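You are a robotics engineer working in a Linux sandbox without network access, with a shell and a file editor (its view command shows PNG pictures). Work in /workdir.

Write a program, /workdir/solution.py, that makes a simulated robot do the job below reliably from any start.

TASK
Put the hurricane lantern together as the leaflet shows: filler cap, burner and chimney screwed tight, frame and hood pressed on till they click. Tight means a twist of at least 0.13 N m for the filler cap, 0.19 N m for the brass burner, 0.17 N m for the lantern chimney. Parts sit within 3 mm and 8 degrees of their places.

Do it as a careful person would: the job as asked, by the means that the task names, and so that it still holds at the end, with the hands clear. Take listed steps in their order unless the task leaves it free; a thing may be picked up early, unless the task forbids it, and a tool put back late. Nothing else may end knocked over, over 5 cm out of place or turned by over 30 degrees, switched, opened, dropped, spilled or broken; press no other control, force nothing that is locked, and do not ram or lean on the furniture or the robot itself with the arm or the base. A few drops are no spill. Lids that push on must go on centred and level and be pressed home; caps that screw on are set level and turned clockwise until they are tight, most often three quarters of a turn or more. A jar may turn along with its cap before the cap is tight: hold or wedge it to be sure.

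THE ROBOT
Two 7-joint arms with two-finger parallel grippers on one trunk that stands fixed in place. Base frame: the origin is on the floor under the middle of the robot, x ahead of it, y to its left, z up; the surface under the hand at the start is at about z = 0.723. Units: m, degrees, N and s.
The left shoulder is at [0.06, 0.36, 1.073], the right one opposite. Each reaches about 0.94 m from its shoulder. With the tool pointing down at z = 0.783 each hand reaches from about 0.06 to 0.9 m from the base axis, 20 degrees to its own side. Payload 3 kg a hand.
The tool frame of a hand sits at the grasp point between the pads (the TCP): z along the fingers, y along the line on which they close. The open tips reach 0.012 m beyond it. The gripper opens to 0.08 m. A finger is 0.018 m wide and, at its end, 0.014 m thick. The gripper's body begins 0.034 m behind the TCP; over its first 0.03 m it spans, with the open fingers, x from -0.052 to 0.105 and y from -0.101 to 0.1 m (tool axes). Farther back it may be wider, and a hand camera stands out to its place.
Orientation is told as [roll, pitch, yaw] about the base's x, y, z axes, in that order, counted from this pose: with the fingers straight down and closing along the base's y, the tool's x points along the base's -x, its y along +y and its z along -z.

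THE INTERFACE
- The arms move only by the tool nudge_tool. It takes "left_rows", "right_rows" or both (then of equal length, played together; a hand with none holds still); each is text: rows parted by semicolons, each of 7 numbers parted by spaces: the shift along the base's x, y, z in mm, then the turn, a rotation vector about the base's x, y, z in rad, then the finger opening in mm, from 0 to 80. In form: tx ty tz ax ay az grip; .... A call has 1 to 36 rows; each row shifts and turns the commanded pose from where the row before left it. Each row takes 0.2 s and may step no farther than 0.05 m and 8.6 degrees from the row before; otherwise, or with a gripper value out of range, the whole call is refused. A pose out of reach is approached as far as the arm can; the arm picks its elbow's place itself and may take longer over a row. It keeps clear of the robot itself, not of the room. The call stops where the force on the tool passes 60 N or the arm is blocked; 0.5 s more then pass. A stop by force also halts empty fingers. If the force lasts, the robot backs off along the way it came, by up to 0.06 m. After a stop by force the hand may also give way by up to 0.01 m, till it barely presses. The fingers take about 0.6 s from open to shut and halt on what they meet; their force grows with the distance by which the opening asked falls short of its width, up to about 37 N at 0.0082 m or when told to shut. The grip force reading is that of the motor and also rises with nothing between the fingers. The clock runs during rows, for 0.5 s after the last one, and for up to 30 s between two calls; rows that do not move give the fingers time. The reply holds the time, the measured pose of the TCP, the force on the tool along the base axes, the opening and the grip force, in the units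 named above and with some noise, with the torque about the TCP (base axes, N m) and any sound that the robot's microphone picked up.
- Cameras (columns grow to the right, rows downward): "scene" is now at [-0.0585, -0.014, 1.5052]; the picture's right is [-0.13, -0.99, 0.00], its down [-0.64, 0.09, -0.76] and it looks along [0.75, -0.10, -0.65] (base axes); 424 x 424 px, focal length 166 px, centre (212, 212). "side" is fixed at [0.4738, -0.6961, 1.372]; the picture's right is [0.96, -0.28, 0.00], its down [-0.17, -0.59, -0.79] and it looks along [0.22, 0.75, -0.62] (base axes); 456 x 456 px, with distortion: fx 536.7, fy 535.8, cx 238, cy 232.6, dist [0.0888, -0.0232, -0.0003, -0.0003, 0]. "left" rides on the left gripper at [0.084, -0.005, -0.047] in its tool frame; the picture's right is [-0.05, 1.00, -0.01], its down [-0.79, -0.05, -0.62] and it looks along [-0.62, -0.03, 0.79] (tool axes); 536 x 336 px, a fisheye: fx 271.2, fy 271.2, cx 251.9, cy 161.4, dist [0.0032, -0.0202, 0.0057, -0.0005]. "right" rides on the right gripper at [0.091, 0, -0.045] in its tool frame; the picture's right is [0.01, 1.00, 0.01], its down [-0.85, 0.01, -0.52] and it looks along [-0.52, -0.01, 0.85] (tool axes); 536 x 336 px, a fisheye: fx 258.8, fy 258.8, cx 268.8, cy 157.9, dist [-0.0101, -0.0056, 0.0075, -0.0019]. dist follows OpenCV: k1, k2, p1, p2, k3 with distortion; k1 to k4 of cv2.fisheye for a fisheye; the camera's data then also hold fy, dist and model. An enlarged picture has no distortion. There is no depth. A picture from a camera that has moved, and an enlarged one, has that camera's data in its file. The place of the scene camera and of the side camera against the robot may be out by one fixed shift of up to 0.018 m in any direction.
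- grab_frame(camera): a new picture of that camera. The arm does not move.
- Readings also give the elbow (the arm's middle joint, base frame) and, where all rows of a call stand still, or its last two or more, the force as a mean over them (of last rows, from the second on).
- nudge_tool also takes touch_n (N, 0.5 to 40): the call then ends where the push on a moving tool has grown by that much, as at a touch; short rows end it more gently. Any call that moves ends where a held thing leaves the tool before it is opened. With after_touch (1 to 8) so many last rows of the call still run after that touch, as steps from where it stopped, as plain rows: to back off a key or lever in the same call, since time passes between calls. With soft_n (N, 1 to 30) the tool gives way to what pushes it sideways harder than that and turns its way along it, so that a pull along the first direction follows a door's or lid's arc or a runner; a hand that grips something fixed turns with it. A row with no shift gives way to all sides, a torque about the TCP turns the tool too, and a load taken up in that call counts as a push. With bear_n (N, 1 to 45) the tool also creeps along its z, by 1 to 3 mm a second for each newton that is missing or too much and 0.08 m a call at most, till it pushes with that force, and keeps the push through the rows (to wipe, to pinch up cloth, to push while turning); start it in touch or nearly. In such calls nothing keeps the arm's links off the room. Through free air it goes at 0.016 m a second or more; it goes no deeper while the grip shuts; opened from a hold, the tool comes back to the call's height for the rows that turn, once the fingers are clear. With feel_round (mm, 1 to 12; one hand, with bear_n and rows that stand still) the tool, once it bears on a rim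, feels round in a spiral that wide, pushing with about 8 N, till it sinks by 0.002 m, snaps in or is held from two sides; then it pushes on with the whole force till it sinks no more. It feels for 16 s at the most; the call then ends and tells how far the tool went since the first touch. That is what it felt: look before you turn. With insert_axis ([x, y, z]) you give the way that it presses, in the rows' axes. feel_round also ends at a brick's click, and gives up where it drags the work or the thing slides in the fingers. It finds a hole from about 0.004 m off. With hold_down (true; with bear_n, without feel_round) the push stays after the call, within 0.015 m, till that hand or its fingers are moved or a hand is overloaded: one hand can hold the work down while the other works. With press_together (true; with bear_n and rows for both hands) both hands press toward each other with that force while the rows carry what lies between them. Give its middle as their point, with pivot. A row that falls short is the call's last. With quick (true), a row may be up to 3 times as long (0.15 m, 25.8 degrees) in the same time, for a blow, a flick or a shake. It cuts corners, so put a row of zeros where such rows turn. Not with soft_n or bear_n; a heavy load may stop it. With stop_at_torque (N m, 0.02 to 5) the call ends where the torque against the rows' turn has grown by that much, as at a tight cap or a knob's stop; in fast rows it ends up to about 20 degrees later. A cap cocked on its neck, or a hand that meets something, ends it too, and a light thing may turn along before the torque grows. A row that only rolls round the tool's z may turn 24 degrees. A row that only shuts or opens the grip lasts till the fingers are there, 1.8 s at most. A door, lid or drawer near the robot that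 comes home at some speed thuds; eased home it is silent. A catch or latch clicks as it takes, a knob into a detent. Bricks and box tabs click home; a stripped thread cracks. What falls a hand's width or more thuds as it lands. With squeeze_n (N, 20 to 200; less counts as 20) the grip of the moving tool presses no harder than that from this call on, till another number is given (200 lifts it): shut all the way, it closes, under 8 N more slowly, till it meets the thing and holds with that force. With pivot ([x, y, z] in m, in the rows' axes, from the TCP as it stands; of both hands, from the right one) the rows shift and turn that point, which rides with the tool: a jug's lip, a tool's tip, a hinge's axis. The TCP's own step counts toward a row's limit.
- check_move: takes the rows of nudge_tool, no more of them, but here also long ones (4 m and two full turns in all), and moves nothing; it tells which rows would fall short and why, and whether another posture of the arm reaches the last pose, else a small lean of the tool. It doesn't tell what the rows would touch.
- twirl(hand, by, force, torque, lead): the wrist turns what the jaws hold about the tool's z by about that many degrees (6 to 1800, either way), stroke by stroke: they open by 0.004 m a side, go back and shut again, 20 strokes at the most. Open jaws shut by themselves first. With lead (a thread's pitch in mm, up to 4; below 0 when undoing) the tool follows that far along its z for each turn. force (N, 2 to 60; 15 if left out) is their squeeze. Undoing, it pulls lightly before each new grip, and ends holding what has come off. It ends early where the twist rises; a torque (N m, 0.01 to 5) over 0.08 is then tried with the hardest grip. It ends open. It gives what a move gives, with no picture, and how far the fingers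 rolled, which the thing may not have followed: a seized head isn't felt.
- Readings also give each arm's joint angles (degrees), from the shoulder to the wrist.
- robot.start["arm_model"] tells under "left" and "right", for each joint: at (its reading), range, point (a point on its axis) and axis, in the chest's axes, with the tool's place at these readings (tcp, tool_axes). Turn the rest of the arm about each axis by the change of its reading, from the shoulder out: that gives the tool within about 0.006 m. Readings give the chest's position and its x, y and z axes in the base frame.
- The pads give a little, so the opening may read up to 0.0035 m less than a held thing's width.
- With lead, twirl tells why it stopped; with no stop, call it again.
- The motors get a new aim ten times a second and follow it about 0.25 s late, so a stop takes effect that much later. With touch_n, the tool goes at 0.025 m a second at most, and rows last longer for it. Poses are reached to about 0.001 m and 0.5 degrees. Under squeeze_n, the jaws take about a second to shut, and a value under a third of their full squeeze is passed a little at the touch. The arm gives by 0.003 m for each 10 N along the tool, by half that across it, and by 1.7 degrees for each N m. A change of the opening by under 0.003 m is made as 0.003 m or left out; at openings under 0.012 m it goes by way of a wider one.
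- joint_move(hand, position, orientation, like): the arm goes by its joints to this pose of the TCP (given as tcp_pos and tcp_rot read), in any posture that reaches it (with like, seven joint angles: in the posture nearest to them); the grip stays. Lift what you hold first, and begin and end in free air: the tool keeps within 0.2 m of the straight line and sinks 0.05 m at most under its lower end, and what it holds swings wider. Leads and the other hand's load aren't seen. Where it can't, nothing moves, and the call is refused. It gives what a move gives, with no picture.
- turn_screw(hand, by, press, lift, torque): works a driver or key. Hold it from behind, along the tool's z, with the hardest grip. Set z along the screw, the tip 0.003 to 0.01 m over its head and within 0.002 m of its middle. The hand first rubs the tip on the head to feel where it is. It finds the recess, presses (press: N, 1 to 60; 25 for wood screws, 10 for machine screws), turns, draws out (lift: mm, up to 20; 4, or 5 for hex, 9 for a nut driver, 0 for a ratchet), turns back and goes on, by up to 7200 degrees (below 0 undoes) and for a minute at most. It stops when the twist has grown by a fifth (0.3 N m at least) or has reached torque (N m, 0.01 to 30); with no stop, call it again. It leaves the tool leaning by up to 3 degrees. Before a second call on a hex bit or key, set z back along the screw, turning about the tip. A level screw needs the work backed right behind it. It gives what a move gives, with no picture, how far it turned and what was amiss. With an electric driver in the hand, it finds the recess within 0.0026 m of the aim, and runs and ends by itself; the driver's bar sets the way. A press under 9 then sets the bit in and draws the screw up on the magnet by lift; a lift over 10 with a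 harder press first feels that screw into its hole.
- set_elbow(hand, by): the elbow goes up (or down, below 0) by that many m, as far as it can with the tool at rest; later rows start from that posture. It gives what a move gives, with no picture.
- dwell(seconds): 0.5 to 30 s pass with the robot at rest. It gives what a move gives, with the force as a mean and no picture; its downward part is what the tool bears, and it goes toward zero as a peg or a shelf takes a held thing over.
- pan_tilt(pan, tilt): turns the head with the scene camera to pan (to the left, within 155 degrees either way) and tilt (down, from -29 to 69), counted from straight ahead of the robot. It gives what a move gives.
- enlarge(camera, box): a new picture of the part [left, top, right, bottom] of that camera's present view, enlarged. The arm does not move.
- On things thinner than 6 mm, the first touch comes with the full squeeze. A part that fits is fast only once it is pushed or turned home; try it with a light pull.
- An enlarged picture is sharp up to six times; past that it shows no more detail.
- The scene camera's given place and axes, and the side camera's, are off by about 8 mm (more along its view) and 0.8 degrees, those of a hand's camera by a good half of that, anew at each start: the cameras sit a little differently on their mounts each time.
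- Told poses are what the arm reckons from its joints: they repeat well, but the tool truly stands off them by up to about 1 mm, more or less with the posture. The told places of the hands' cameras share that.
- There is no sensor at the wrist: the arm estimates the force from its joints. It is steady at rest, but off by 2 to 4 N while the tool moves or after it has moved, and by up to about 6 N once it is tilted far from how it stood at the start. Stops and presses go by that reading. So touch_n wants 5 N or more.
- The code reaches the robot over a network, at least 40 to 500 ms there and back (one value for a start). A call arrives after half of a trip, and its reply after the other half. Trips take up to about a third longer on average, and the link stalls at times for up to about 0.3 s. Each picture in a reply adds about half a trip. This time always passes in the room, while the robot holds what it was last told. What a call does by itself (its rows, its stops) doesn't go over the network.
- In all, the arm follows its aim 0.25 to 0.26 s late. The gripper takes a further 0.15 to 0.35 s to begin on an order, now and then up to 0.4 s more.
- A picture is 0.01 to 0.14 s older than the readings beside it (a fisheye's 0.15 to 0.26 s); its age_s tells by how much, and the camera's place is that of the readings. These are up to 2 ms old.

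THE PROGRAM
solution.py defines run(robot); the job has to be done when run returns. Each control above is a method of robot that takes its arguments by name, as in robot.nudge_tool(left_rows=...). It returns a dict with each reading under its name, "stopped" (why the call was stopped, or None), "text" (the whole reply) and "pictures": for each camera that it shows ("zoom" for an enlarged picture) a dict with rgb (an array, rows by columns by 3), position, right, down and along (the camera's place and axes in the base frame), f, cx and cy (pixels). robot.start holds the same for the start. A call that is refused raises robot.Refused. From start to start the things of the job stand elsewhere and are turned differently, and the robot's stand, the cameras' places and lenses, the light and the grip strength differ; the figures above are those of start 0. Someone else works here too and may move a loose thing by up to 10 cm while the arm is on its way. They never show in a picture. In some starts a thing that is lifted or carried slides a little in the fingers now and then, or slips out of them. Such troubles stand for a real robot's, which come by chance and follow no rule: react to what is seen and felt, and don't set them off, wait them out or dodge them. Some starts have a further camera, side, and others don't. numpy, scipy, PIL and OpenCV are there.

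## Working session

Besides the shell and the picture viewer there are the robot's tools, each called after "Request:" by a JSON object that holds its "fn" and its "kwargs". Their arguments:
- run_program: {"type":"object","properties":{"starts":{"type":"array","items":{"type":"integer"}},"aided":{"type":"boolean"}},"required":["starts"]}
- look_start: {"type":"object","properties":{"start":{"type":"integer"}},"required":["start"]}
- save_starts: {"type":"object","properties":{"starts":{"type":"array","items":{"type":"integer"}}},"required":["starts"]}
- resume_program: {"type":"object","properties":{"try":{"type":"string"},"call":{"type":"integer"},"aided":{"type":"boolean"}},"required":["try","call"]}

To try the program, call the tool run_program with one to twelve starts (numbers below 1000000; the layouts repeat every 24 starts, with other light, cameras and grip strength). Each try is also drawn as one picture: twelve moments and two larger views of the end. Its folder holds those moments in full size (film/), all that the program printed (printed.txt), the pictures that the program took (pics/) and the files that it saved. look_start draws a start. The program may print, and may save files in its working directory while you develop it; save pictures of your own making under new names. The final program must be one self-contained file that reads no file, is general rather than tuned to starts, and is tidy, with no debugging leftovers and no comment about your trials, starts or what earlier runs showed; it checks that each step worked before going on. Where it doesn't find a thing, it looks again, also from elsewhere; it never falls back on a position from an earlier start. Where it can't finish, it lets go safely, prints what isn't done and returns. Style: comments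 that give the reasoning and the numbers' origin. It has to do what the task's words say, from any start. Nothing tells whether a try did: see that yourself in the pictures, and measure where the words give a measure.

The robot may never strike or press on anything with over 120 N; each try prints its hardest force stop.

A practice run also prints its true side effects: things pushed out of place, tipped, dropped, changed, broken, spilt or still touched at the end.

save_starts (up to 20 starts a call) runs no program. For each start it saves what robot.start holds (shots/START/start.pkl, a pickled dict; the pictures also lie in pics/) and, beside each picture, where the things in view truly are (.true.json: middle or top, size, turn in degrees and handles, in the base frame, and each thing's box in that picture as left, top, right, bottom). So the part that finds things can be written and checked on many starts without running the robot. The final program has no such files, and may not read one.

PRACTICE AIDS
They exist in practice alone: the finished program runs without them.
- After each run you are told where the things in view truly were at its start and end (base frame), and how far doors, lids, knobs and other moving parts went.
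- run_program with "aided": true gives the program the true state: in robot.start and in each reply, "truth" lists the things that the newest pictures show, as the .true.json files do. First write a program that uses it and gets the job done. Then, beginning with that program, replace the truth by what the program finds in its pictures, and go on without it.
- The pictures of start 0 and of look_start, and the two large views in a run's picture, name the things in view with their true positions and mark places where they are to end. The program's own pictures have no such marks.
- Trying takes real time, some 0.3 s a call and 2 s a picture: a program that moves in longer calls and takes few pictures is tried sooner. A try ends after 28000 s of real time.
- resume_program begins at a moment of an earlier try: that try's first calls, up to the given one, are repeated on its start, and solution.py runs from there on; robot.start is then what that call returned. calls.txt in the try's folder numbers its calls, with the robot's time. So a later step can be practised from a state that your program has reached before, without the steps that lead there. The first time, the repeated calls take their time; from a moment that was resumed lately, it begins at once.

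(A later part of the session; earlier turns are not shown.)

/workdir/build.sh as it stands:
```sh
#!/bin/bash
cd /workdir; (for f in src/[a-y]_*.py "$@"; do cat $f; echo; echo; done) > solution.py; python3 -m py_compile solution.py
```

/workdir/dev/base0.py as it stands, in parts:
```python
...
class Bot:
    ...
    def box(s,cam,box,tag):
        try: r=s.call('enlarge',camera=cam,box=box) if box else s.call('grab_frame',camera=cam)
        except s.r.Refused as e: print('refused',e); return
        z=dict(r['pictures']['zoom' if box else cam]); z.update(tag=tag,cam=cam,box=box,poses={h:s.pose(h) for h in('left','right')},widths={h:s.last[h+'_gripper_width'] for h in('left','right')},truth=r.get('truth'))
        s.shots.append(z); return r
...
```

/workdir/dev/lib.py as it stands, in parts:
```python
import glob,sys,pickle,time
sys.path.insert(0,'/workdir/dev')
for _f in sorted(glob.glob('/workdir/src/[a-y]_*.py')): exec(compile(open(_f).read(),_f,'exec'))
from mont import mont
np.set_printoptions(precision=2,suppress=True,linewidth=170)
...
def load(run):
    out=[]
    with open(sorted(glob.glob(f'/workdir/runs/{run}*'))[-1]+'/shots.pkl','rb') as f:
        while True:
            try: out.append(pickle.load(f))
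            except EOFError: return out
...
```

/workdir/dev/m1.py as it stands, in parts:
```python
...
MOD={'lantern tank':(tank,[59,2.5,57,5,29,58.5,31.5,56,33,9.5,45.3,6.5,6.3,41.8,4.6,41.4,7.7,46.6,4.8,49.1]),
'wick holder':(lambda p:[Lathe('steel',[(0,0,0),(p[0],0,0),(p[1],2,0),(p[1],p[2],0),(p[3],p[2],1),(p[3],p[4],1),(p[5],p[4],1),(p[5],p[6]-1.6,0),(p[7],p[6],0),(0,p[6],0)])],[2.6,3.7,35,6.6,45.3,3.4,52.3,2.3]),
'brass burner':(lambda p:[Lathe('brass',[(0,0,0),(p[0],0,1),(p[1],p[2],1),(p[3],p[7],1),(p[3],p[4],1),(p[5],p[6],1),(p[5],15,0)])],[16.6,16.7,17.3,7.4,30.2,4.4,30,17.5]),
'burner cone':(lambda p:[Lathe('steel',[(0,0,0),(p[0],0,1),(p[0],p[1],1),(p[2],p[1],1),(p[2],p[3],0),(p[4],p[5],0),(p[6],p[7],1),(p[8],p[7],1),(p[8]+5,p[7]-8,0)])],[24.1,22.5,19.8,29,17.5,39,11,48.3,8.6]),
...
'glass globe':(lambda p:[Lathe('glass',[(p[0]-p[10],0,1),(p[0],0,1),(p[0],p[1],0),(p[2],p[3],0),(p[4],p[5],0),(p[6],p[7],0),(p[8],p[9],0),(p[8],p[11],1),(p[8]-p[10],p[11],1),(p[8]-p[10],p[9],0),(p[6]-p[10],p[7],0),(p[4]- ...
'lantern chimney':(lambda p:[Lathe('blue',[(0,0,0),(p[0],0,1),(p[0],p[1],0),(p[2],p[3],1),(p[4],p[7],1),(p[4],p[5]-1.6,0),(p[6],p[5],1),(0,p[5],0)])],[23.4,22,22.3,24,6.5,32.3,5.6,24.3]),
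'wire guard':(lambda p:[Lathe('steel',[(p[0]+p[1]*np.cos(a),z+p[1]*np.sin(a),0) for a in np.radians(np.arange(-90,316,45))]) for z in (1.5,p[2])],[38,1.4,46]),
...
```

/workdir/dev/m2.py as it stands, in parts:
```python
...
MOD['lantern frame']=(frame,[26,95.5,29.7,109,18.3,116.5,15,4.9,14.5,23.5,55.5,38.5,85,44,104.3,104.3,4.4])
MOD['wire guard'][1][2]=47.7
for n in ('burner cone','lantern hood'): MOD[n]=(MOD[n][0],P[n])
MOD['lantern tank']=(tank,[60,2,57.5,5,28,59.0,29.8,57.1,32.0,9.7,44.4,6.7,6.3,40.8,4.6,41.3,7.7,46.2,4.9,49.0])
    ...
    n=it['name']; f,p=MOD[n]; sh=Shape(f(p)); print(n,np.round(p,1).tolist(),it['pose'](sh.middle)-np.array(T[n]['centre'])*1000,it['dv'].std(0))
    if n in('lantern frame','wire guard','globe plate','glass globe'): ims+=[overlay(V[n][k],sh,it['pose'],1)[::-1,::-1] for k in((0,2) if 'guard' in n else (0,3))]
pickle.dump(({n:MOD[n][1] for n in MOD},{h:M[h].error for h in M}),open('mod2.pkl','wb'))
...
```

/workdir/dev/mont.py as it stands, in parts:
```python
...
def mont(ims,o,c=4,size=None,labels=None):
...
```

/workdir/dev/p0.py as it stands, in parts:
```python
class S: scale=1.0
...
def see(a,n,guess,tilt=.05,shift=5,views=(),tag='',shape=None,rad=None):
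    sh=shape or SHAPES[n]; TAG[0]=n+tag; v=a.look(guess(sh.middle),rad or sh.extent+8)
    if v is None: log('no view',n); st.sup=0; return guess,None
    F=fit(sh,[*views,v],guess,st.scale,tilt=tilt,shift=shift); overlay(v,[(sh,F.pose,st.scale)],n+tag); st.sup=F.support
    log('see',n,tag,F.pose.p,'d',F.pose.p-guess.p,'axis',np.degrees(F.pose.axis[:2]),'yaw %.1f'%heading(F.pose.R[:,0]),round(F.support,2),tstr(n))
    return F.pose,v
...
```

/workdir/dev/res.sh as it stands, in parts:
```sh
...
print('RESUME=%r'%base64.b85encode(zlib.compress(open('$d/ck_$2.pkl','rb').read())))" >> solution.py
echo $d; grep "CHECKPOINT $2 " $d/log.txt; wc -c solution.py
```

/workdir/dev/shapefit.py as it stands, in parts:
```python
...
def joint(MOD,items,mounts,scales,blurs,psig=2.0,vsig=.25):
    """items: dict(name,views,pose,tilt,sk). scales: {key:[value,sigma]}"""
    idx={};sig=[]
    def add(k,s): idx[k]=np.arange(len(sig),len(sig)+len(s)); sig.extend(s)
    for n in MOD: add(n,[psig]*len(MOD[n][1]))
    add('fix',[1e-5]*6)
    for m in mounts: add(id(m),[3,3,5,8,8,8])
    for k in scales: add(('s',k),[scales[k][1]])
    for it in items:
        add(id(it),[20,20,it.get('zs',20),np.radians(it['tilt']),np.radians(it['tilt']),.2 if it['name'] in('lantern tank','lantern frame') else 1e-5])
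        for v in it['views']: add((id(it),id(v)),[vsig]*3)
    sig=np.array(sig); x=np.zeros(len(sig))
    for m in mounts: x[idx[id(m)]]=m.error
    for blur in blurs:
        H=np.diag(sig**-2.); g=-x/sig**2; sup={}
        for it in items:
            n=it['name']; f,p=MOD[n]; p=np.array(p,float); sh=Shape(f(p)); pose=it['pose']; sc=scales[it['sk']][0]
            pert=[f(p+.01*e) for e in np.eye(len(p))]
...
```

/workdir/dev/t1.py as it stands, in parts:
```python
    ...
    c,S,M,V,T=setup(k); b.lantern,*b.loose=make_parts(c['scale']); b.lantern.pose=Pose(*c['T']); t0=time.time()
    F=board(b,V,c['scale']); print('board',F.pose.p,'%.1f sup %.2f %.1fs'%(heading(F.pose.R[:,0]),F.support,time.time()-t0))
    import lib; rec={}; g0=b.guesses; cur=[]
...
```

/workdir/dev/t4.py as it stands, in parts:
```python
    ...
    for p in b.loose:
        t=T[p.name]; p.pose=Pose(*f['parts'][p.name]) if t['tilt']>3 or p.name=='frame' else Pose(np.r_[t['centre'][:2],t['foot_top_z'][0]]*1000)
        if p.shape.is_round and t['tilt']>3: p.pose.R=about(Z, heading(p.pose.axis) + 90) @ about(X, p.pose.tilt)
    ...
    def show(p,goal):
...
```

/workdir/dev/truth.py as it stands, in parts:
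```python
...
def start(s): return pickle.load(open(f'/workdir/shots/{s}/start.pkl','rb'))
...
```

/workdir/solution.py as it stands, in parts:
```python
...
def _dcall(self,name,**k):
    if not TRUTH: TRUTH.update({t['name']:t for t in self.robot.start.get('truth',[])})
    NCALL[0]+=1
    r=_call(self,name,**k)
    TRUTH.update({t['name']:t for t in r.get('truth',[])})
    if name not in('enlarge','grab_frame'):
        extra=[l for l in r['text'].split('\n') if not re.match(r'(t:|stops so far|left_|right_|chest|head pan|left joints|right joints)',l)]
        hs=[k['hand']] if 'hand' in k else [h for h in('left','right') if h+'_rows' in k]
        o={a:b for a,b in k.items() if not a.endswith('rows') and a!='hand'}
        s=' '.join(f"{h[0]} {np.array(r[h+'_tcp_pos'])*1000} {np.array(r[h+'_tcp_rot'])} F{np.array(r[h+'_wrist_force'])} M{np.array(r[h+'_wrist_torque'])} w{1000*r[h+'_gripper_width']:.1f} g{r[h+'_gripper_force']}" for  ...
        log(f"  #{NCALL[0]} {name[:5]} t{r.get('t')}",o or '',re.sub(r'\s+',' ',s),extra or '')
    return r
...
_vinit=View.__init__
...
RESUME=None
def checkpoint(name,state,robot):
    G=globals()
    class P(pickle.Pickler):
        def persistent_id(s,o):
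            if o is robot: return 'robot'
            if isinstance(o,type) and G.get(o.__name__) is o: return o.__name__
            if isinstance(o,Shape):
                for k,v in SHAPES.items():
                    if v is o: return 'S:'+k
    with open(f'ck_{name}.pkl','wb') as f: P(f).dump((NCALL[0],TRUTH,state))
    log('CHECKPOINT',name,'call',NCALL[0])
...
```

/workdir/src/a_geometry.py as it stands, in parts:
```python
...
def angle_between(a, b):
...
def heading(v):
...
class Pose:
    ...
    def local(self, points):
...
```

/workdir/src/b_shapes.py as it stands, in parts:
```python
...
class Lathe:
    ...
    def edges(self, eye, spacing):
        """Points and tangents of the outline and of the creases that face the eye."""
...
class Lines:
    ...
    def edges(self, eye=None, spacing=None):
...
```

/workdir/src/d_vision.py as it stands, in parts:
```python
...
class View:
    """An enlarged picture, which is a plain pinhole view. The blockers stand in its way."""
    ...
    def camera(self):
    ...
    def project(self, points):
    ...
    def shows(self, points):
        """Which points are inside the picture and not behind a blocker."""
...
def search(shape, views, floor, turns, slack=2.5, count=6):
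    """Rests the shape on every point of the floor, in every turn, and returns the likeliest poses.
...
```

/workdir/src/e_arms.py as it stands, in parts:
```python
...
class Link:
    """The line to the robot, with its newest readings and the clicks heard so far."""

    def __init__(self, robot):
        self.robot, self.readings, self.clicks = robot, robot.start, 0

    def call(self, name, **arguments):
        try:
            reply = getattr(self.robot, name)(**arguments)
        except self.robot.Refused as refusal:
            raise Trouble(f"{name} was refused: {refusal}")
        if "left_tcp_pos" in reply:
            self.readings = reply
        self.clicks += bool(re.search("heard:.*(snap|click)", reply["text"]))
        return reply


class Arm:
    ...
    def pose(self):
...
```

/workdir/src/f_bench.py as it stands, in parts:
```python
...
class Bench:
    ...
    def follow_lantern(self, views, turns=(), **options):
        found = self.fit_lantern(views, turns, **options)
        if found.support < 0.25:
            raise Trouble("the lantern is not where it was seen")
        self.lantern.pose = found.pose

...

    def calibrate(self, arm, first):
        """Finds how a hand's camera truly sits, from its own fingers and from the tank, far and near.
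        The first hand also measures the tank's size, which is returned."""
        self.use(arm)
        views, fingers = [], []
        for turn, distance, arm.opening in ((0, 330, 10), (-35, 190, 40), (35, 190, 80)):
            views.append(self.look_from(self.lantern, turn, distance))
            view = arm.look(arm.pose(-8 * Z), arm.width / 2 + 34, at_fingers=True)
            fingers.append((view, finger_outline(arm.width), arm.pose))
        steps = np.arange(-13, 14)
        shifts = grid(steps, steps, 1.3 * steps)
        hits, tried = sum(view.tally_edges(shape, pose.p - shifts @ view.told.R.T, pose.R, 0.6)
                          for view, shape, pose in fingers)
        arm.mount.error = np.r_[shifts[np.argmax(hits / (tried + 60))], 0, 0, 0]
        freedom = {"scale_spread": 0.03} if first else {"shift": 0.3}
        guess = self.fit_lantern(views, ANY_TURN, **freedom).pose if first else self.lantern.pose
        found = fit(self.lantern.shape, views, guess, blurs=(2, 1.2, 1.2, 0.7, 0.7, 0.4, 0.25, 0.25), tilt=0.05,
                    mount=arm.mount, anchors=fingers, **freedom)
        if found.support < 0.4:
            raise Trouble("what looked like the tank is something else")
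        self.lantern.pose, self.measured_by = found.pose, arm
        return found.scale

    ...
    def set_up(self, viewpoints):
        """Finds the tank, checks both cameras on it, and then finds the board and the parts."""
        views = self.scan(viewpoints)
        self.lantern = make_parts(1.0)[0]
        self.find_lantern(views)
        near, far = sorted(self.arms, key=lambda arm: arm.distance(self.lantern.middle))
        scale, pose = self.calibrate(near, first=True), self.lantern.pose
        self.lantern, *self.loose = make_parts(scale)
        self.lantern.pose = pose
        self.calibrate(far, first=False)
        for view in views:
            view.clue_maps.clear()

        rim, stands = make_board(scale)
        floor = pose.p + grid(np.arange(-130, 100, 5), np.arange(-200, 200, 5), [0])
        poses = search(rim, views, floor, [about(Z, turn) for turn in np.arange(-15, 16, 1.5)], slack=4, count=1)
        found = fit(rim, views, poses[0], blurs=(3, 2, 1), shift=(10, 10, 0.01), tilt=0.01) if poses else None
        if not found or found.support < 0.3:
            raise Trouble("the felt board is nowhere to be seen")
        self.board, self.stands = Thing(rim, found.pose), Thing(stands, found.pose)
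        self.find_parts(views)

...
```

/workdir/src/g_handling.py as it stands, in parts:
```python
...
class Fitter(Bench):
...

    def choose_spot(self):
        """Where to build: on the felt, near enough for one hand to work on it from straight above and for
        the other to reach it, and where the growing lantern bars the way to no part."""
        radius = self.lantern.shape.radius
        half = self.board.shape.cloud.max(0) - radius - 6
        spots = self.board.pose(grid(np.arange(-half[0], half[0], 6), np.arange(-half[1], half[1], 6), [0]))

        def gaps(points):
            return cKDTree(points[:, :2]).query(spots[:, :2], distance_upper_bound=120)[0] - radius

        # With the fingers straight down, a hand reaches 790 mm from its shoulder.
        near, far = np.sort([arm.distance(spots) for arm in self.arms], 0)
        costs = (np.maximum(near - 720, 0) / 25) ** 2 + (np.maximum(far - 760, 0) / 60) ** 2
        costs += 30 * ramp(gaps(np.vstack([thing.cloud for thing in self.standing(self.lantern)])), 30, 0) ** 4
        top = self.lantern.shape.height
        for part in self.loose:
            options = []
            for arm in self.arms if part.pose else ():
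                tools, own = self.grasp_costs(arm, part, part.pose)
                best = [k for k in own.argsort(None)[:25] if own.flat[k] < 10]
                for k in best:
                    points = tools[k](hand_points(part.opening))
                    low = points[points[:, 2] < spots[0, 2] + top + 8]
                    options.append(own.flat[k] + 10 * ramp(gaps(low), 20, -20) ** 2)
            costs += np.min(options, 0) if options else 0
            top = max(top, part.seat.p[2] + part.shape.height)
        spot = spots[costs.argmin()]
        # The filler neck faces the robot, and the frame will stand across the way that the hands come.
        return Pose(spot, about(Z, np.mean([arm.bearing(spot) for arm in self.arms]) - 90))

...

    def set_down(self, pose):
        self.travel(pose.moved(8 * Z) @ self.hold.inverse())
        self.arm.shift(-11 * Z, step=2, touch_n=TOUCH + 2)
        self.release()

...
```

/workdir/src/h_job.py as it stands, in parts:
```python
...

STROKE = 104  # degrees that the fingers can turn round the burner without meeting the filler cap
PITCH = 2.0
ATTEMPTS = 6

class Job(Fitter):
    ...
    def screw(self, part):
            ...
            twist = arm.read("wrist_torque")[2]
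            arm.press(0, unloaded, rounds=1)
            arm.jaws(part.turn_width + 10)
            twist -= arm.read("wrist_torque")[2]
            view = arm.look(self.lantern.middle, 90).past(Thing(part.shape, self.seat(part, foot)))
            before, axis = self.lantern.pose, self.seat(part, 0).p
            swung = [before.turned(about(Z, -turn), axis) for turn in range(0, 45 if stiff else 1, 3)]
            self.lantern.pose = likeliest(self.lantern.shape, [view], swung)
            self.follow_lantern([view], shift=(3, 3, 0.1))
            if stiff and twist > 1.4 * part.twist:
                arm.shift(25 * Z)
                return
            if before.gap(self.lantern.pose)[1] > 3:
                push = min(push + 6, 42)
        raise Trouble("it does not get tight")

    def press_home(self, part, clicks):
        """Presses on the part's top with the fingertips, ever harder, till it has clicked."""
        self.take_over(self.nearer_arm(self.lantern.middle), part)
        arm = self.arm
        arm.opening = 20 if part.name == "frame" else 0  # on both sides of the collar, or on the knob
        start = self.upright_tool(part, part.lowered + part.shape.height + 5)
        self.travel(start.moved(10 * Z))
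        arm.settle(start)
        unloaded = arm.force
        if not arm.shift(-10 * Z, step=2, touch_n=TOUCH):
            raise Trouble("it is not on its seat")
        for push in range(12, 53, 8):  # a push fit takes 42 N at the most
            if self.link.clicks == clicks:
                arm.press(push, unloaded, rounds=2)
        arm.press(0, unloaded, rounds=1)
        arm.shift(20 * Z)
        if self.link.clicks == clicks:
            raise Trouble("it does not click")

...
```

```bash
cd /workdir/dev && cat > dbg.py <<'EOF'
import pickle, time, sys, traceback, io, base64, zlib
np.set_printoptions(precision=2,suppress=True,linewidth=200)
NAMES={'tank':'lantern tank','cap':'filler cap','burner':'brass burner','wick':'wick holder','cone':'burner cone','plate':'globe plate','globe':'glass globe','guard':'wire guard','frame':'lantern frame','chimney':'lantern chimney','hood':'lantern hood'}
TRUTH={}; LOG=open('log.txt','w'); NCALL=[0]; JOB=[None]; T0=time.time(); RESUME=None; STOP_AFTER=None
def log(*a): print(*a,file=LOG,flush=True)
def tstr(*ns): return ' | '.join(f"T:{n} {[round(v*1000) for v in t['centre']]} y{t['yaw']:.0f} t{t['tilt']} z{[round(v*1000) for v in t['foot_top_z']]}" for n in ns for t in [TRUTH.get(NAMES[n])] if t)
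def who(k=2):
    o=[]; f=sys._getframe(k)
    while f:
        n=f.f_code.co_name
        if n[0] not in '_<' and n not in('call','play','move','shift','fit_lantern','follow_lantern'): o.append(n)
        f=f.f_back
    return o
_call=Link.call
def _dcall(self,name,**k):
    if not TRUTH: TRUTH.update({t['name']:t for t in self.robot.start.get('truth',[])})
    NCALL[0]+=1
    r=_call(self,name,**k)
    TRUTH.update({t['name']:t for t in r.get('truth',[])})
    if name not in('enlarge','grab_frame'):
        extra=[l for l in r['text'].split('\n') if not re.match(r'(t:|stops so far|left_|right_|chest|head pan|left joints|right joints)',l)]
        hs=[k['hand']] if 'hand' in k else [h for h in('left','right') if h+'_rows' in k]
        o={a:b for a,b in k.items() if not a.endswith('rows') and a!='hand'}
        s=' '.join(f"{h[0]} {np.array(r[h+'_tcp_pos'])*1000} {np.array(r[h+'_tcp_rot'])} F{np.array(r[h+'_wrist_force'])} Mz{r[h+'_wrist_torque'][2]} w{1000*r[h+'_gripper_width']:.1f}" for h in hs if h+'_tcp_pos' in r)
        log(f"  #{NCALL[0]} {who()[0]} t{r.get('t'):.0f}",o or '',re.sub(r'\s+',' ',s),extra or '')
    elif 'heard' in r['text']: log('  heard in picture',re.findall('heard.*',r['text']))
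    return r
Link.call=_dcall
_look=Arm.look; _vinit=View.__init__
def _dvinit(self,picture,*a):
    _vinit(self,picture,*a); self.picture=picture; self.n=NCALL[0]
View.__init__=_dvinit
def _dlook(self,point,radius,*a,**k):
    v=_look(self,point,radius,*a,**k)
    z=dict(v.picture); z['png']=cv2.imencode('.png',z.pop('rgb'))[1]; j=JOB[0]
    z.update(tag='/'.join(who()[:3]),part=j.loose[0].name if j.loose else '',cam=self.name,call=NCALL[0],tool=(self.pose.p,self.pose.R),width=self.width,mount=self.mount.error.copy(),
             boxes=[(b.pose.p,b.pose.R,b.low,b.high) for b in v.blockers],truth={n:TRUTH.get(m) for n,m in NAMES.items()},point=point)
    with open('shots.pkl','ab') as f: pickle.dump(z,f)
    return v
Arm.look=_dlook
_fit=fit
def _dfit(shape,views,guess,*a,**k):
    F=_fit(shape,views,guess,*a,**k); w=who(); j=JOB[0]
    if w[0]=='find_parts': return F
    n=next((p.name for p in [j.lantern,*j.loose] if p.shape is shape),'?'); t=TRUTH.get(NAMES.get(n)); e=''
    if t: e='err%s t%d'%(np.round(np.r_[F.pose(shape.middle*(n!='tank'))[:2],F.pose(shape.cloud)[:,2].min()]-1000*np.r_[t['centre'][:2],t['foot_top_z'][0]],1),t['tilt'])
    log(' fit',w[0],n,np.round(F.pose.p,1),'d',np.round(F.pose.p-guess.p,1),'tilt %.1f'%F.pose.tilt,'' if shape.is_round else 'yaw %.1f'%heading(F.pose.R[:,0]),'sup %.2f'%F.support,e)
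    with open('fits.pkl','ab') as f:
        pts=[]
        for v in views:
            P,_=shape.edges(F.pose.local(v.camera.p)/F.scale,max(1,shape.extent/20)); W=F.pose(P*F.scale); pts.append((v.n,np.float32(v.project(W[v.shows(W)]))))
        pickle.dump(dict(call=NCALL[0],who=w[0],name=n,pts=pts,sup=F.support,pose=(F.pose.p,F.pose.R),guess=(guess.p,guess.R)),f)
    return F
fit=_dfit
def trace(cls,name,show=lambda j,r,*a:''):
    f=getattr(cls,name)
    def _g(self,*a,**k):
        log('>>',name,*[p.name for p in a if hasattr(p,'name')],'(%.0fs)'%(time.time()-T0))
        try: r=f(self,*a,**k)
        except Trouble as e: log('!! TROUBLE',name,e,tstr(*[p.name for p in a if isinstance(p,Part)])); raise
        s=show(self,r,*a)
        if s: log('<<',name,s)
        return r
    setattr(cls,name,_g)
def _perr(p):
    t=TRUTH.get(NAMES[p.name])
    return '%s %s'%(p.name,'none' if not p.pose else '?' if not t else '%.0f t%.0f/%d'%(np.linalg.norm(p.middle-1000*np.array(t['centre'])),p.pose.tilt,t['tilt']))
trace(Job,'find_parts',lambda j,r,*a:' | '.join(map(_perr,j.loose)))
trace(Job,'calibrate',lambda j,r,arm:'%s %.4f'%(arm.mount.error,r))
trace(Job,'choose_spot',lambda j,r:str(r.p))
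trace(Job,'plan',lambda j,r,p,*a:'%s lean %.0f'%(r[0].name,angle_between(r[1].axis,-Z)*np.sign(-r[1].R[2,0]+1e-9)))
for _n in('locate','pick','insert','screw','press_home','let_go','survey','set_down'): trace(Job,_n)
trace(Job,'inspect',lambda j,r,p,*a:'%s off %s tilt %.1f %s'%(p.name,np.round(p.pose.p-(j.lantern.pose@p.seat).p,1),p.pose.tilt,tstr('tank',p.name)))
def checkpoint(name,job):
    G=globals(); robot=job.link.robot
    class P(pickle.Pickler):
        def persistent_id(s,o):
            if o is robot: return 'robot'
            if o is job.link.readings: return 'readings'
            if isinstance(o,type) and G.get(o.__name__) is o: return o.__name__
        def reducer_override(s,o): return (Shape,(o.bodies,o.is_round)) if isinstance(o,Shape) else NotImplemented
    with open(f'ck_{name}.pkl','wb') as f: P(f).dump((NCALL[0],TRUTH,job))
    log('CHECKPOINT',name,'call',NCALL[0])
def restore(robot):
    class U(pickle.Unpickler):
        def persistent_load(s,i): return robot if i=='robot' else robot.start if i=='readings' else globals()[i]
    NCALL[0],t,state=U(io.BytesIO(zlib.decompress(base64.b85decode(RESUME)))).load(); TRUTH.update(t); return state
class Halt(Exception): pass
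_persist=Job.persist
def _dpersist(self,name,step):
    self.link.call('dwell',seconds=.5); checkpoint(name,self); _persist(self,name,step)
    if name==STOP_AFTER: raise Halt
Job.persist=_dpersist
_run=run; _jinit=Job.__init__
def _djinit(self,robot):
    JOB[0]=self
    if RESUME:
        self.__dict__.update(restore(robot).__dict__)
        if self.board: Job.move_tank=lambda s:None
    else: _jinit(self,robot)
Job.__init__=_djinit
def run(robot):
    try: _run(robot)
    except Halt: pass
    except Exception: log(traceback.format_exc()); print(traceback.format_exc()[-600:])
    log('END %.0fs'%(time.time()-T0)); print('calls',NCALL[0],'%.0fs'%(time.time()-T0))
EOF
cat > lg.sh <<'EOF'
#!/bin/bash
cd /workdir; d=$(ls -d runs/$1* | tail -1)
sed -e "s/; the commanded pose now lies on the row's line, as far along as the tool got//; s/the force on the tool changed by as much as was asked/TOUCH/; s/  */ /g; s/'//g; s/\[ /[/g; s/ \]/]/g; s/stopped in //; s/ (left hand)//; s/ (right hand)//; s/{touch_n: .} //; s/{squeeze_n: 200} //; s/{stop_at_torque: [0-9.]*} //" $d/log.txt
EOF
cat > ov.py <<'EOF'
# ov.py RUN regex(on "call who name") [size]
from lib import *
d=sorted(glob.glob(f'/workdir/runs/{sys.argv[1]}*'))[-1]; S={s['call']:s for s in load(sys.argv[1])}; ims=[];lab=[]
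with open(d+'/fits.pkl','rb') as f:
    while True:
        try: F=pickle.load(f)
        except EOFError: break
        tag=f"{F['call']} {F['who']} {F['name']}"
        if re.search(sys.argv[2],tag):
            for n,uv in F['pts']:
                im=(255*(cv2.imdecode(S[n]['png'],1)/255)**.75).astype('uint8')
                for u,v in uv: cv2.circle(im,(int(round(u*8)),int(round(v*8))),9,(255,0,0),-1,cv2.LINE_AA,3)
                ims.append(im[::-1,::-1]); lab.append(tag+' %.2f'%F['sup'])
size=int(sys.argv[3]) if len(sys.argv)>3 else 400; print(len(ims))
mont(ims[:20],'a.png',min(len(ims),max(1,1700//size)),size=size,labels=lab)
EOF
cd ..; sed -i 's/^ATTEMPTS = 6/ATTEMPTS = 6/' src/h_job.py; echo 'ATTEMPTS=2' > dev/opt.py; ./build.sh dev/dbg.py dev/opt.py; df -h /workdir | tail -1
```

```text
/dev/vda        252G  2.6G   79G   4% /
```

Request:
{"fn": "run_program", "kwargs": {"starts": [20], "aided": true}}

```text
start 20: the program ran to its end; ended at 700 s after 406 calls; force stops 0; side effects: none; picture: runs/020_start20/film.png
truly, at the start (base frame, m): lantern tank middle [0.784, 0.091, 0.75], turned -172.0 degrees; wick holder middle [0.843, 0.235, 0.753], turned -144.0 degrees; burner cone middle [0.7, 0.179, 0.751], turned -173.0 degrees; globe plate middle [0.766, 0.33, 0.743], turned 48.0 degrees; glass globe middle [0.73, -0.104, 0.763], turned -10.0 degrees; wire guard middle [0.861, -0.177, 0.751], turned 148.0 degrees; filler cap middle [0.682, 0.287, 0.734], turned -130.0 degrees; brass burner middle [0.592, 0.222, 0.742], turned 95.0 degrees; lantern frame middle [0.672, -0.208, 0.745], turned -180.0 degrees; lantern chimney middle [0.648, 0.0, 0.743], turned -35.0 degrees; lantern hood middle [0.55, 0.032, 0.735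], turned 105.0 degrees
truly, at the end (base frame, m): lantern tank middle [0.727, 0.07, 0.75], turned -109.0 degrees; wick holder middle [0.727, 0.07, 0.78], turned -163.0 degrees; burner cone middle [0.7, 0.179, 0.751], turned -173.0 degrees; globe plate middle [0.766, 0.33, 0.743], turned 48.0 degrees; glass globe middle [0.73, -0.104, 0.763], turned -10.0 degrees; wire guard middle [0.861, -0.177, 0.751], turned 148.0 degrees; filler cap middle [0.688, 0.083, 0.767], turned -79.0 degrees; brass burner middle [0.727, 0.07, 0.775], turned 71.0 degrees; lantern frame middle [0.672, -0.208, 0.745], turned -180.0 degrees; lantern chimney middle [0.648, 0.0, 0.743], turned -35.0 degrees; lantern hood middle [0.55, 0.032, 0.735], turned 105.0 degrees; teal pile middle [0.721, 0.528, 0.77], turned -84.0 degrees; folded baby t-shirt middle [0.728, 0.527, 0.75], turned -84.0 degrees; folded baby t-shirt middle [0.723, 0.528, 0.73], turned -85.0 degrees; yellow baby t-shirt middle [0.821, -0.41, 0.756], its own corners (two of the hem, then the upper outer ends) [[0.789, -0.433, 0.731], [0.768, -0.371, 0.726], [0.774, -0.355, 0.725], [0.891, -0.453, 0.725]], the middle of its top edge [0.806, -0.376, 0.758], 21% lying open
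wick: it is not home
wick: it is not where it was seen
Not put on: wick, cone, plate, globe, guard, frame, chimney, hood
calls 406 751s
```

```bash
cd /workdir && dev/lg.sh 020 | head -150 | cut -c1-170
```

```text
 #1 assemble t1 {seconds: 0.5} 
CHECKPOINT tank call 1
 #2 travel t4 r [449.8 -420.1 1013.5] [0. 0.1 0.] F[-2.1 0.1 -0.4] Mz-0.13 w79.9 
 #3 travel t7 l [640.2 390.5 1059.1] [-0.2 7.9 -0.1] F[-1.3 -0.7 -1.1] Mz0.09 w79.9 
 #8 travel t11 l [639.7 179.5 1060.] [-0.1 7.9 0.1] F[0.1 0.9 -0.2] Mz0.08 w79.9 
 #13 travel t16 l [450.3 419.8 1013.3] [0.3 0.5 0.] F[0. -0.3 -1.5] Mz-0.08 w79.9 
 #14 travel t19 r [639.7 -231. 1059.6] [0.2 7.8 0.1] F[-1.7 -0.4 -1.] Mz-0.1 w79.9 
 #19 travel t23 r [640.1 -31.5 1059.2] [0. 7.9 -0.1] F[-0.4 -0.7 1.] Mz0.04 w79.9 
>> calibrate left (22s)
 #24 travel t30 r [449. -419.8 1012.6] [-0.1 0. 0.1] F[-1.1 0.3 0.6] Mz-0.06 w79.9 
 #25 travel t36 l [720.2 108.7 991.1] [0.1 -0.4 -20.7] F[0.8 -0.2 -0.8] Mz-0.03 w10.6 
 #28 travel t39 l [782. 85.9 867.8] [-0.1 0.1 -56.] F[0.1 -0.6 -0.7] Mz0.05 w40.6 
 #31 travel t44 l [781.3 83.3 868.5] [0.1 0.1 14.1] F[-0.4 0.2 -0.5] Mz0.14 w79.9 
 fit calibrate ? [783.2 92.2 722.9] d [0.2 8.2 -3.4] tilt 0.0 sup 0.80 
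 fit calibrate tank [783.5 92.1 723.6] d [0.2 -0. 0.7] tilt 0.0 yaw -172.6 sup 0.59 err[-0.5 1.1 -3.5] t0
 fit calibrate tank [783.4 91.8 725.7] d [-0.1 -0.4 2.2] tilt 0.1 yaw -172.4 sup 0.70 err[-0.6 0.8 -1.3] t0
<< calibrate [1.31 -1.25 -0.35 -5.43 1.5 -1.89] 0.9991
>> calibrate right (36s)
 #34 travel t51 l [448.9 419.5 1012.] [-0.1 -0.1 0.1] F[-0.2 -0.2 -1.3] Mz0.08 w79.9 
 #35 travel t58 r [692.5 33.6 977.1] [0. -9.7 31.9] F[-1.1 -0.5 0.9] Mz0.05 w10.2 
 #38 travel t61 r [741. 93.1 859.] [-0.3 -20.2 -2.7] F[-3.2 0.4 -0.1] Mz0.02 w40.3 
 #41 travel t66 r [768. 52.1 861.] [0.3 -19.7 66.7] F[-0.8 0.7 0.6] Mz-0.03 w79.9 
 fit calibrate tank [783. 90.9 726.] d [-0.4 -0.8 0.3] tilt 0.1 yaw -172.4 sup 0.71 err[-1. -0.1 -1.1] t0
<< calibrate [4.35 -3.34 -4.63 -5.42 -1.26 -2.02] 1.0000
 fit set_up ? [743.2 60.4 725.7] d [4.8 3.6 -0.] tilt 0.0 yaw 5.5 sup 0.60 
>> find_parts (52s)
<< find_parts cap 2 t4/0 | burner 1 t2/0 | wick 1 t1/0 | cone 2 t1/0 | plate 2 t1/0 | globe 1 t0/0 | guard 3 t2/0 | frame 2 t73/73 | chimney 2 t1/0 | hood 3 t0/0
>> choose_spot (66s)
<< choose_spot [735.48 74.54 725.74]
>> plan tank (69s)
<< plan left lean 0
 #44 travel t93 r [451. -420. 1011.9] [0. -0.1 0.] F[0.5 0.2 0.5] Mz-0.06 w79.9 
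 #45 travel t98 l [781.3 93.4 868.] [0.3 -0.1 -45.7] F[-1.3 0.3 -1.2] Mz0.14 w79.9 
 #47 travel t102 l [781.2 91.3 868.] [-0.2 0. 4.5] F[-0.6 -0.1 -1.9] Mz-0.01 w79.9 
 fit measure_lantern tank [783.5 91.7 725.9] d [0.5 0.8 -0.1] tilt 0.1 yaw -172.4 sup 0.67 err[-0.5 0.7 -1.2] t0
>> plan tank (85s)
<< plan left lean 0
>> pick tank (85s)
 #49 travel t106 l [783.1 91.1 794.5] [-0.4 0.3 -67.] F[0.2 0.7 -1.2] Mz0.06 w34.3 
 fit pick tank [783.5 91.9 726.5] d [-0. 0.2 0.6] tilt 0.5 yaw -172.4 sup 0.68 err[-0.5 0.9 -1.] t0
 #51 pick t108 l [784. 91.1 794.2] [0.1 0.1 -67.5] F[0.3 0.4 -1.2] Mz0.07 w34.3 
 #52 pick t110 l [783.5 91.6 772.9] [0.2 0.6 -67.5] F[0.3 0. -0.3] Mz-0.02 w34.3 
 #53 settle t111 l [783.5 91.9 771.8] [-0.2 0.7 -67.5] F[0. -0.4 -0.5] Mz0.0 w34.3 
 #54 settle t112 l [783.3 91.8 773.] [0.2 0.5 -67.5] F[0.1 -0.9 -0.4] Mz-0.07 w34.3 
 #55 jaws t113 l [783.3 91.8 772.9] [0.2 0.6 -67.5] F[0.2 -1. -0.4] Mz-0.07 w19.1 
 #56 pick t115 l [783.2 91.7 780.4] [0.2 0.6 -67.5] F[0. -0.5 -3.6] Mz-0.05 w19.1 
 fit check_hold tank [783.3 92.1 734.2] d [-0. 0.2 0.3] tilt 0.5 yaw -172.4 sup 0.64 err[0.3 2.1 -0.4] t0
 fit check_hold tank [783.3 92.1 734.2] d [-0. 0.3 0.3] tilt 0.5 yaw -172.4 sup 0.64 err[0.3 2.1 -0.4] t0
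>> set_down (94s)
 #58 travel t119 l [735.2 74.4 779.8] [0.2 0. 20.1] F[-0.9 0.6 -3.3] Mz0.07 w19.1 
 #59 set_down t121 l [735.9 74.3 772.8] [0.1 -0.1 20.1] F[-1.6 1. 4.5] Mz0.0 w19.1 
 #60 jaws t123 l [735.8 74.5 773.] [0.1 -0.1 20.] F[-0.7 -0.2 -0.7] Mz0.07 w34.0 
 #61 release t125 l [735.6 74.4 794.2] [0.1 -0.1 20.] F[0.7 0.2 -2.5] Mz-0.04 w34.0 
 #62 travel t128 l [734.4 76.5 867.9] [0. -0.1 -47.9] F[0.2 0.4 -2.] Mz0.07 w79.9 
 #64 travel t131 l [734.5 74.6 869.] [0.1 0.1 2.] F[-0.3 -0.1 -0.8] Mz0.11 w79.9 
 fit measure_lantern tank [736.5 74.9 725.7] d [0.4 0.4 -0.9] tilt 0.2 yaw -85.3 sup 0.67 err[-0.5 0.9 -1.5] t0
 #66 assemble t133 {seconds: 0.5} 
CHECKPOINT cap call 66
>> plan cap (108s)
<< plan left lean 0
>> locate cap (109s)
 #67 travel t136 l [679.3 290. 853.1] [-0.2 0. -31.6] F[0.2 -0.5 -1.] Mz0.19 w79.9 
 #69 travel t140 l [679.5 287.6 851.9] [0.1 -0.1 18.4] F[-0.7 -0.4 -1.5] Mz0.12 w79.9 
 fit locate cap [681.3 287.9 725.3] d [-0.2 -0.4 -1.1] tilt 0.3 sup 0.79 err[-0.7 0.9 -1.7] t0
 fit locate cap [681.3 287.9 725.3] d [-0. -0. -0.] tilt 0.0 sup 0.79 err[-0.7 0.9 -1.7] t0
>> plan cap (114s)
<< plan left lean 0
>> pick cap (114s)
 #71 travel t143 l [681.1 288. 761.5] [0. 0.1 -14.9] F[-0.1 -0.5 0.] Mz0.1 w36.3 
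 fit pick cap [681.5 287.6 726.] d [0.2 -0.3 0.8] tilt 0.0 sup 0.73 err[-0.5 0.6 -1.] t0
 #73 pick t144 l [682.1 288. 761.6] [0. 0.1 -14.9] F[-0.3 -0.2 -0.2] Mz0.09 w36.3 
 #74 pick t146 l [681.4 287.4 743.5] [0. 0.1 -14.8] F[-0.8 -0.9 -0.4] Mz0.12 w36.3 
 #75 settle t148 l [681.4 287.3 742.5] [0.1 -0.4 -15.4] F[-1.1 -0.8 -0.4] Mz0.11 w36.3 
 #76 settle t149 l [681.4 287.3 743.4] [0. 0.1 -14.8] F[-0.5 -0.4 -0.9] Mz0.09 w36.3 
 #77 jaws t150 l [681.4 287.3 743.4] [0. 0.1 -14.8] F[-0.5 -0.4 -0.8] Mz0.08 w20.5 
 #78 pick t152 l [681.3 287.3 763.2] [0. 0.1 -14.8] F[0.3 0.8 -2.1] Mz0.03 w20.5 
 fit check_hold cap [681.3 287.4 745.7] d [-0.1 -0.2 -0.1] tilt 0.1 sup 0.76 err[0.3 0.4 -1.3] t0
 fit check_hold cap [681.4 287.3 745.6] d [-0. -0.3 -0.2] tilt 0.1 sup 0.78 err[0.4 0.3 -1.4] t0
>> insert cap (123s)
 #80 travel t155 l [695.7 72.1 795.6] [-0.4 0. 19.5] F[0.1 -0.6 -0.7] Mz0.1 w20.5 
 fit check_hold cap [695.9 72.1 778.4] d [0.2 0.1 0.3] tilt 0.3 sup 0.75 err[0.9 1.2 -0.7] t0
 fit check_hold cap [696. 72.2 778.3] d [0.4 0.1 0.2] tilt 0.4 sup 0.75 err[1. 1.2 -0.8] t0
 fit lower tank [736.7 74.5 726.5] d [0.3 -0.4 0.8] tilt 0.1 yaw -85.3 sup 0.61 err[-0.3 0.5 -0.6] t0
 #83 lower t157 l [695.7 70.4 787.4] [0. -0.1 20.] F[0.1 -0.9 -1.5] Mz0.1 w20.5 
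 #84 settle t158 l [695.7 70.4 787.5] [0. -0.1 20.] F[0. -0.9 -1.5] Mz0.1 w20.5 
 #85 settle t159 l [695.6 72. 787.5] [-0.4 0. 20.] F[0.2 -1.2 -1.4] Mz0.1 w20.5 
 #86 lower t161 l [695.5 71.7 779.5] [-0.1 0. 20.] F[0.6 -1.4 -0.7] Mz0.07 w20.5 ["row 8: TOUCH"]
 #87 jaws t162 l [695.5 71.8 779.5] [-0.2 0. 20.] F[0.7 -1.2 -1.2] Mz0.08 w36.3 
 #88 release t164 l [695.6 72.2 804.1] [-0.1 0. 20.] F[-0.4 -0.2 -0.4] Mz0.08 w36.3 
>> screw cap (136s)
 #89 travel t167 l [695.5 71. 804.] [-0.2 0.1 56.5] F[0.3 0. -1.] Mz0.06 w31.4 
 #90 screw t169 l [696.1 70.3 779.4] [0. -0.1 56.9] F[-0.3 0.1 -0.6] Mz-0.01 w31.4 
 #91 settle t170 l [695. 71.2 778.8] [0. -0.1 56.9] F[-0.6 0.4 -0.9] Mz-0.01 w31.4 
 #92 settle t172 l [695.9 71. 778.5] [0.3 0.1 56.5] F[-0.9 0.2 -1.1] Mz0.0 w31.4 
 #93 jaws t173 l [695.9 70.9 778.6] [0.2 0.1 56.5] F[-0.6 0.3 -1.1] Mz0.0 w20.8 
 #94 press t174 l [695.6 71. 778.5] [0.1 0. 56.5] F[-2.6 1.2 15.5] Mz-0.02 w20.8 
 #95 roll t180 l [695.6 71. 778.] [0.1 0. -47.3] F[-0.8 1.9 13.8] Mz0.05 w20.8 
 #96 press t182 l [695.7 71.3 778.] [0.1 0.2 -47.3] F[0. -1. 1.5] Mz0.04 w20.8 
 #97 jaws t183 l [695.5 71.6 776.8] [0.1 0.2 -47.3] F[0.7 0.6 -0.7] Mz-0.02 w31.7 
 fit screw tank [737.1 74.3 726.5] d [0.3 -0.3 -0.] tilt 0.1 yaw -86.0 sup 0.60 err[0.1 0.3 -0.6] t0
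 #99 screw t186 l [695.4 71.4 778.1] [-0.3 0.2 55.8] F[-0.2 0.4 -1.] Mz0.02 w31.7 
 #100 settle t188 l [695.4 71.3 778.1] [0. -0.2 55.8] F[0. 0.7 -0.9] Mz0.07 w31.7 
 #101 settle t189 l [696.7 71.7 778.2] [0. -0.2 56.3] F[-0.1 0.5 -1.] Mz0.06 w31.7 
 #102 jaws t190 l [696.7 71.4 778.3] [0.1 0. 56.2] F[-0.6 0.2 -1.] Mz0.07 w20.8 
 #103 press t192 l [696.7 71.4 778.2] [0. 0. 56.2] F[-1.9 1. 13.7] Mz0.07 w20.8 
 #104 press t193 l [696.7 71.4 778.2] [-0.1 0. 56.2] F[0.1 -0.7 16.1] Mz0.08 w20.5 
 #105 roll t198 l [696.4 70.9 777.8] [0.2 -0.6 -47.6] F[0. -0.6 14.8] Mz0.07 w20.5 
 #106 press t199 l [696.3 71. 777.9] [0.1 -0.3 -47.5] F[1.7 -1.7 0.7] Mz0.07 w20.5 
 #107 jaws t200 l [695. 71.6 775.6] [0.4 0.1 -47.6] F[-0.5 -0.9 -1.6] Mz0.1 w31.7 
 fit screw tank [737.2 74.9 726.5] d [0.1 0.7 0.] tilt 0.1 yaw -85.5 sup 0.60 err[0.2 0.9 -0.6] t0
 #109 screw t204 l [696.7 71.3 778.1] [0.2 -0.3 56.2] F[1.3 -0.1 -0.5] Mz0.07 w31.7 
 #110 settle t205 l [696.7 72.1 778.1] [-0.1 0.1 56.7] F[1.3 -0.3 -1.2] Mz0.07 w31.7 
 #111 settle t206 l [696. 71.2 777.7] [-0.1 0.1 56.7] F[0.8 -0.5 -0.8] Mz0.09 w31.7 
 #112 jaws t207 l [696.1 71.2 777.7] [0. 0.1 56.7] F[1.1 -0.7 -0.8] Mz0.09 w21.5 
 #113 press t209 l [695.8 71.3 777.6] [-0.2 0.1 56.7] F[0. -1.6 15.2] Mz0.07 w21.5 
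 #114 roll t214 l [695.5 71.7 777.4] [0. -0.7 -47.3] F[-1. -2.8 15.6] Mz0.06 w21.5 
 #115 press t216 l [695. 71.6 777.5] [0. -0.4 -47.2] F[1.4 -1.4 1.7] Mz0.11 w21.5 
 #116 jaws t217 l [695. 71.1 776.6] [-0.1 -0.4 -47.7] F[0.7 -1.7 -0.5] Mz0.03 w31.4 
 fit screw tank [736.2 75.1 726.5] d [-1. 0.2 0.] tilt 0.1 yaw -85.2 sup 0.63 err[0.2 1.1 -0.6] t0
 #118 screw t221 l [694.9 71.4 777.1] [0.1 0.1 57.1] F[-0.2 0.6 -1.1] Mz0.24 w31.4 
 #119 settle t222 l [694.9 71.5 777.2] [0.1 0.1 56.6] F[-0.2 0.6 -1.1] Mz0.27 w31.4 
 #120 jaws t223 l [694.9 71.5 777.2] [0.1 0.1 56.6] F[-0.4 0.5 -1.] Mz0.28 w20.8 
 #121 press t225 l [694.9 71.4 777.1] [-0.1 0. 56.6] F[-2.4 1.7 15.8] Mz0.28 w20.8 
 #122 roll t230 l [695.1 71.4 776.7] [0. -0.6 -47.1] F[-1. 1.3 14.9] Mz0.01 w20.5 
 #123 press t231 l [695.2 71.5 776.8] [0. -0.4 -47.2] F[-0.5 0.5 1.5] Mz0.02 w20.5 
 #124 jaws t232 l [695.3 71.6 775.6] [0. -0.4 -47.2] F[0. 1. -1.3] Mz0.03 w31.7 
 fit screw tank [736.7 75. 726.5] d [0.5 -0.1 0.] tilt 0.2 yaw -85.2 sup 0.61 err[0.7 1. -0.6] t0
 #126 screw t236 l [695.1 71.5 777.2] [0. 0.2 56.5] F[0.2 0.8 -0.8] Mz0.12 w31.7 
 #127 settle t237 l [695.2 71.4 777.2] [0.3 -0.2 57.] F[-0.4 0.5 -1.1] Mz0.14 w31.7 
 #128 settle t238 l [696.2 71.6 776.3] [0. 0.2 57.] F[-0.7 -0.1 -0.9] Mz0.22 w31.7 
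 #129 jaws t240 l [696.3 71.5 776.3] [0. 0.2 57.] F[-0.5 -0.3 -0.6] Mz0.21 w20.8 
 #130 press t241 l [696.2 71.5 776.3] [-0.1 0.2 57.] F[1.1 -0.1 13.1] Mz0.21 w20.8 
 #131 press t242 l [696.2 71.5 776.3] [-0.1 0.2 57.] F[-0.6 -0.6 18.4] Mz0.22 w20.8 
 #132 roll t247 l [696.3 70.7 775.6] [0. -0.6 -47.1] F[0.2 -0.9 16.2] Mz0.07 w20.8 
 #133 press t248 l [696.5 70.7 775.6] [-0.1 -0.3 -47.1] F[-1.8 0.6 2.5] Mz0.05 w20.8 
 #134 jaws t250 l [696.3 71.8 773.6] [-0.1 -0.3 -47.1] F[0.1 0.8 -1.2] Mz0.03 w31.7 
 fit screw tank [736.8 74.9 726.6] d [0.2 -0.1 0.] tilt 0.2 yaw -85.1 sup 0.61 err[-0.2 0.9 -0.6] t0
 #136 screw t254 l [696.2 72.3 776.5] [0.1 0.2 56.7] F[-0.1 0.6 -0.9] Mz0.16 w31.7 
 #137 settle t255 l [696. 71.2 776.3] [0.1 0.2 56.7] F[-0.4 0.9 -1.1] Mz0.15 w31.7 
 #138 jaws t256 l [696. 71.1 776.4] [-0.3 -0.1 56.7] F[0.4 0.3 -1.3] Mz0.15 w21.5 
 #139 press t257 l [695.9 71.1 776.3] [-0.4 -0.1 56.7] F[1.1 1.1 14.7] Mz0.14 w21.5 
 #140 roll t262 l [695.6 71. 775.8] [0.4 -1. -47.] F[1.3 0.8 15.3] Mz0.02 w21.5 
 #141 press t264 l [695.7 70.9 775.9] [0.3 -0.7 -47.] F[-1.1 0.8 1.8] Mz0.0 w21.5 
 #142 jaws t264 l [695.8 70.8 774.7] [0.6 -0.3 -47.] F[0.3 0. -0.7] Mz0.08 w31.4 
 fit screw tank [737.6 74.6 726.7] d [0.7 -0.3 0.1] tilt 0.2 yaw -85.4 sup 0.61 err[0.6 0.6 -0.6] t0
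 #144 screw t268 l [697.1 70.9 776.4] [0. -0.1 56.3] F[-0.1 0.2 -0.8] Mz-0.05 w31.4 
 #145 settle t269 l [696.1 70.9 775.5] [0. -0.1 56.8] F[0.7 -0.4 -1.1] Mz-0.05 w31.4 
 #146 settle t271 l [697.2 70.9 775.2] [0. -0.1 56.8] F[0.5 -0.5 -1.7] Mz-0.04 w31.4 
 #147 jaws t272 l [697.4 70.9 776.9] [-0.4 0.3 56.8] F[2.1 -0.2 -1.3] Mz-0.08 w20.8 
 #148 press t273 l [697.2 70.9 776.9] [-0.5 0.3 56.8] F[2.3 -1.1 15.4] Mz-0.09 w20.8 
```

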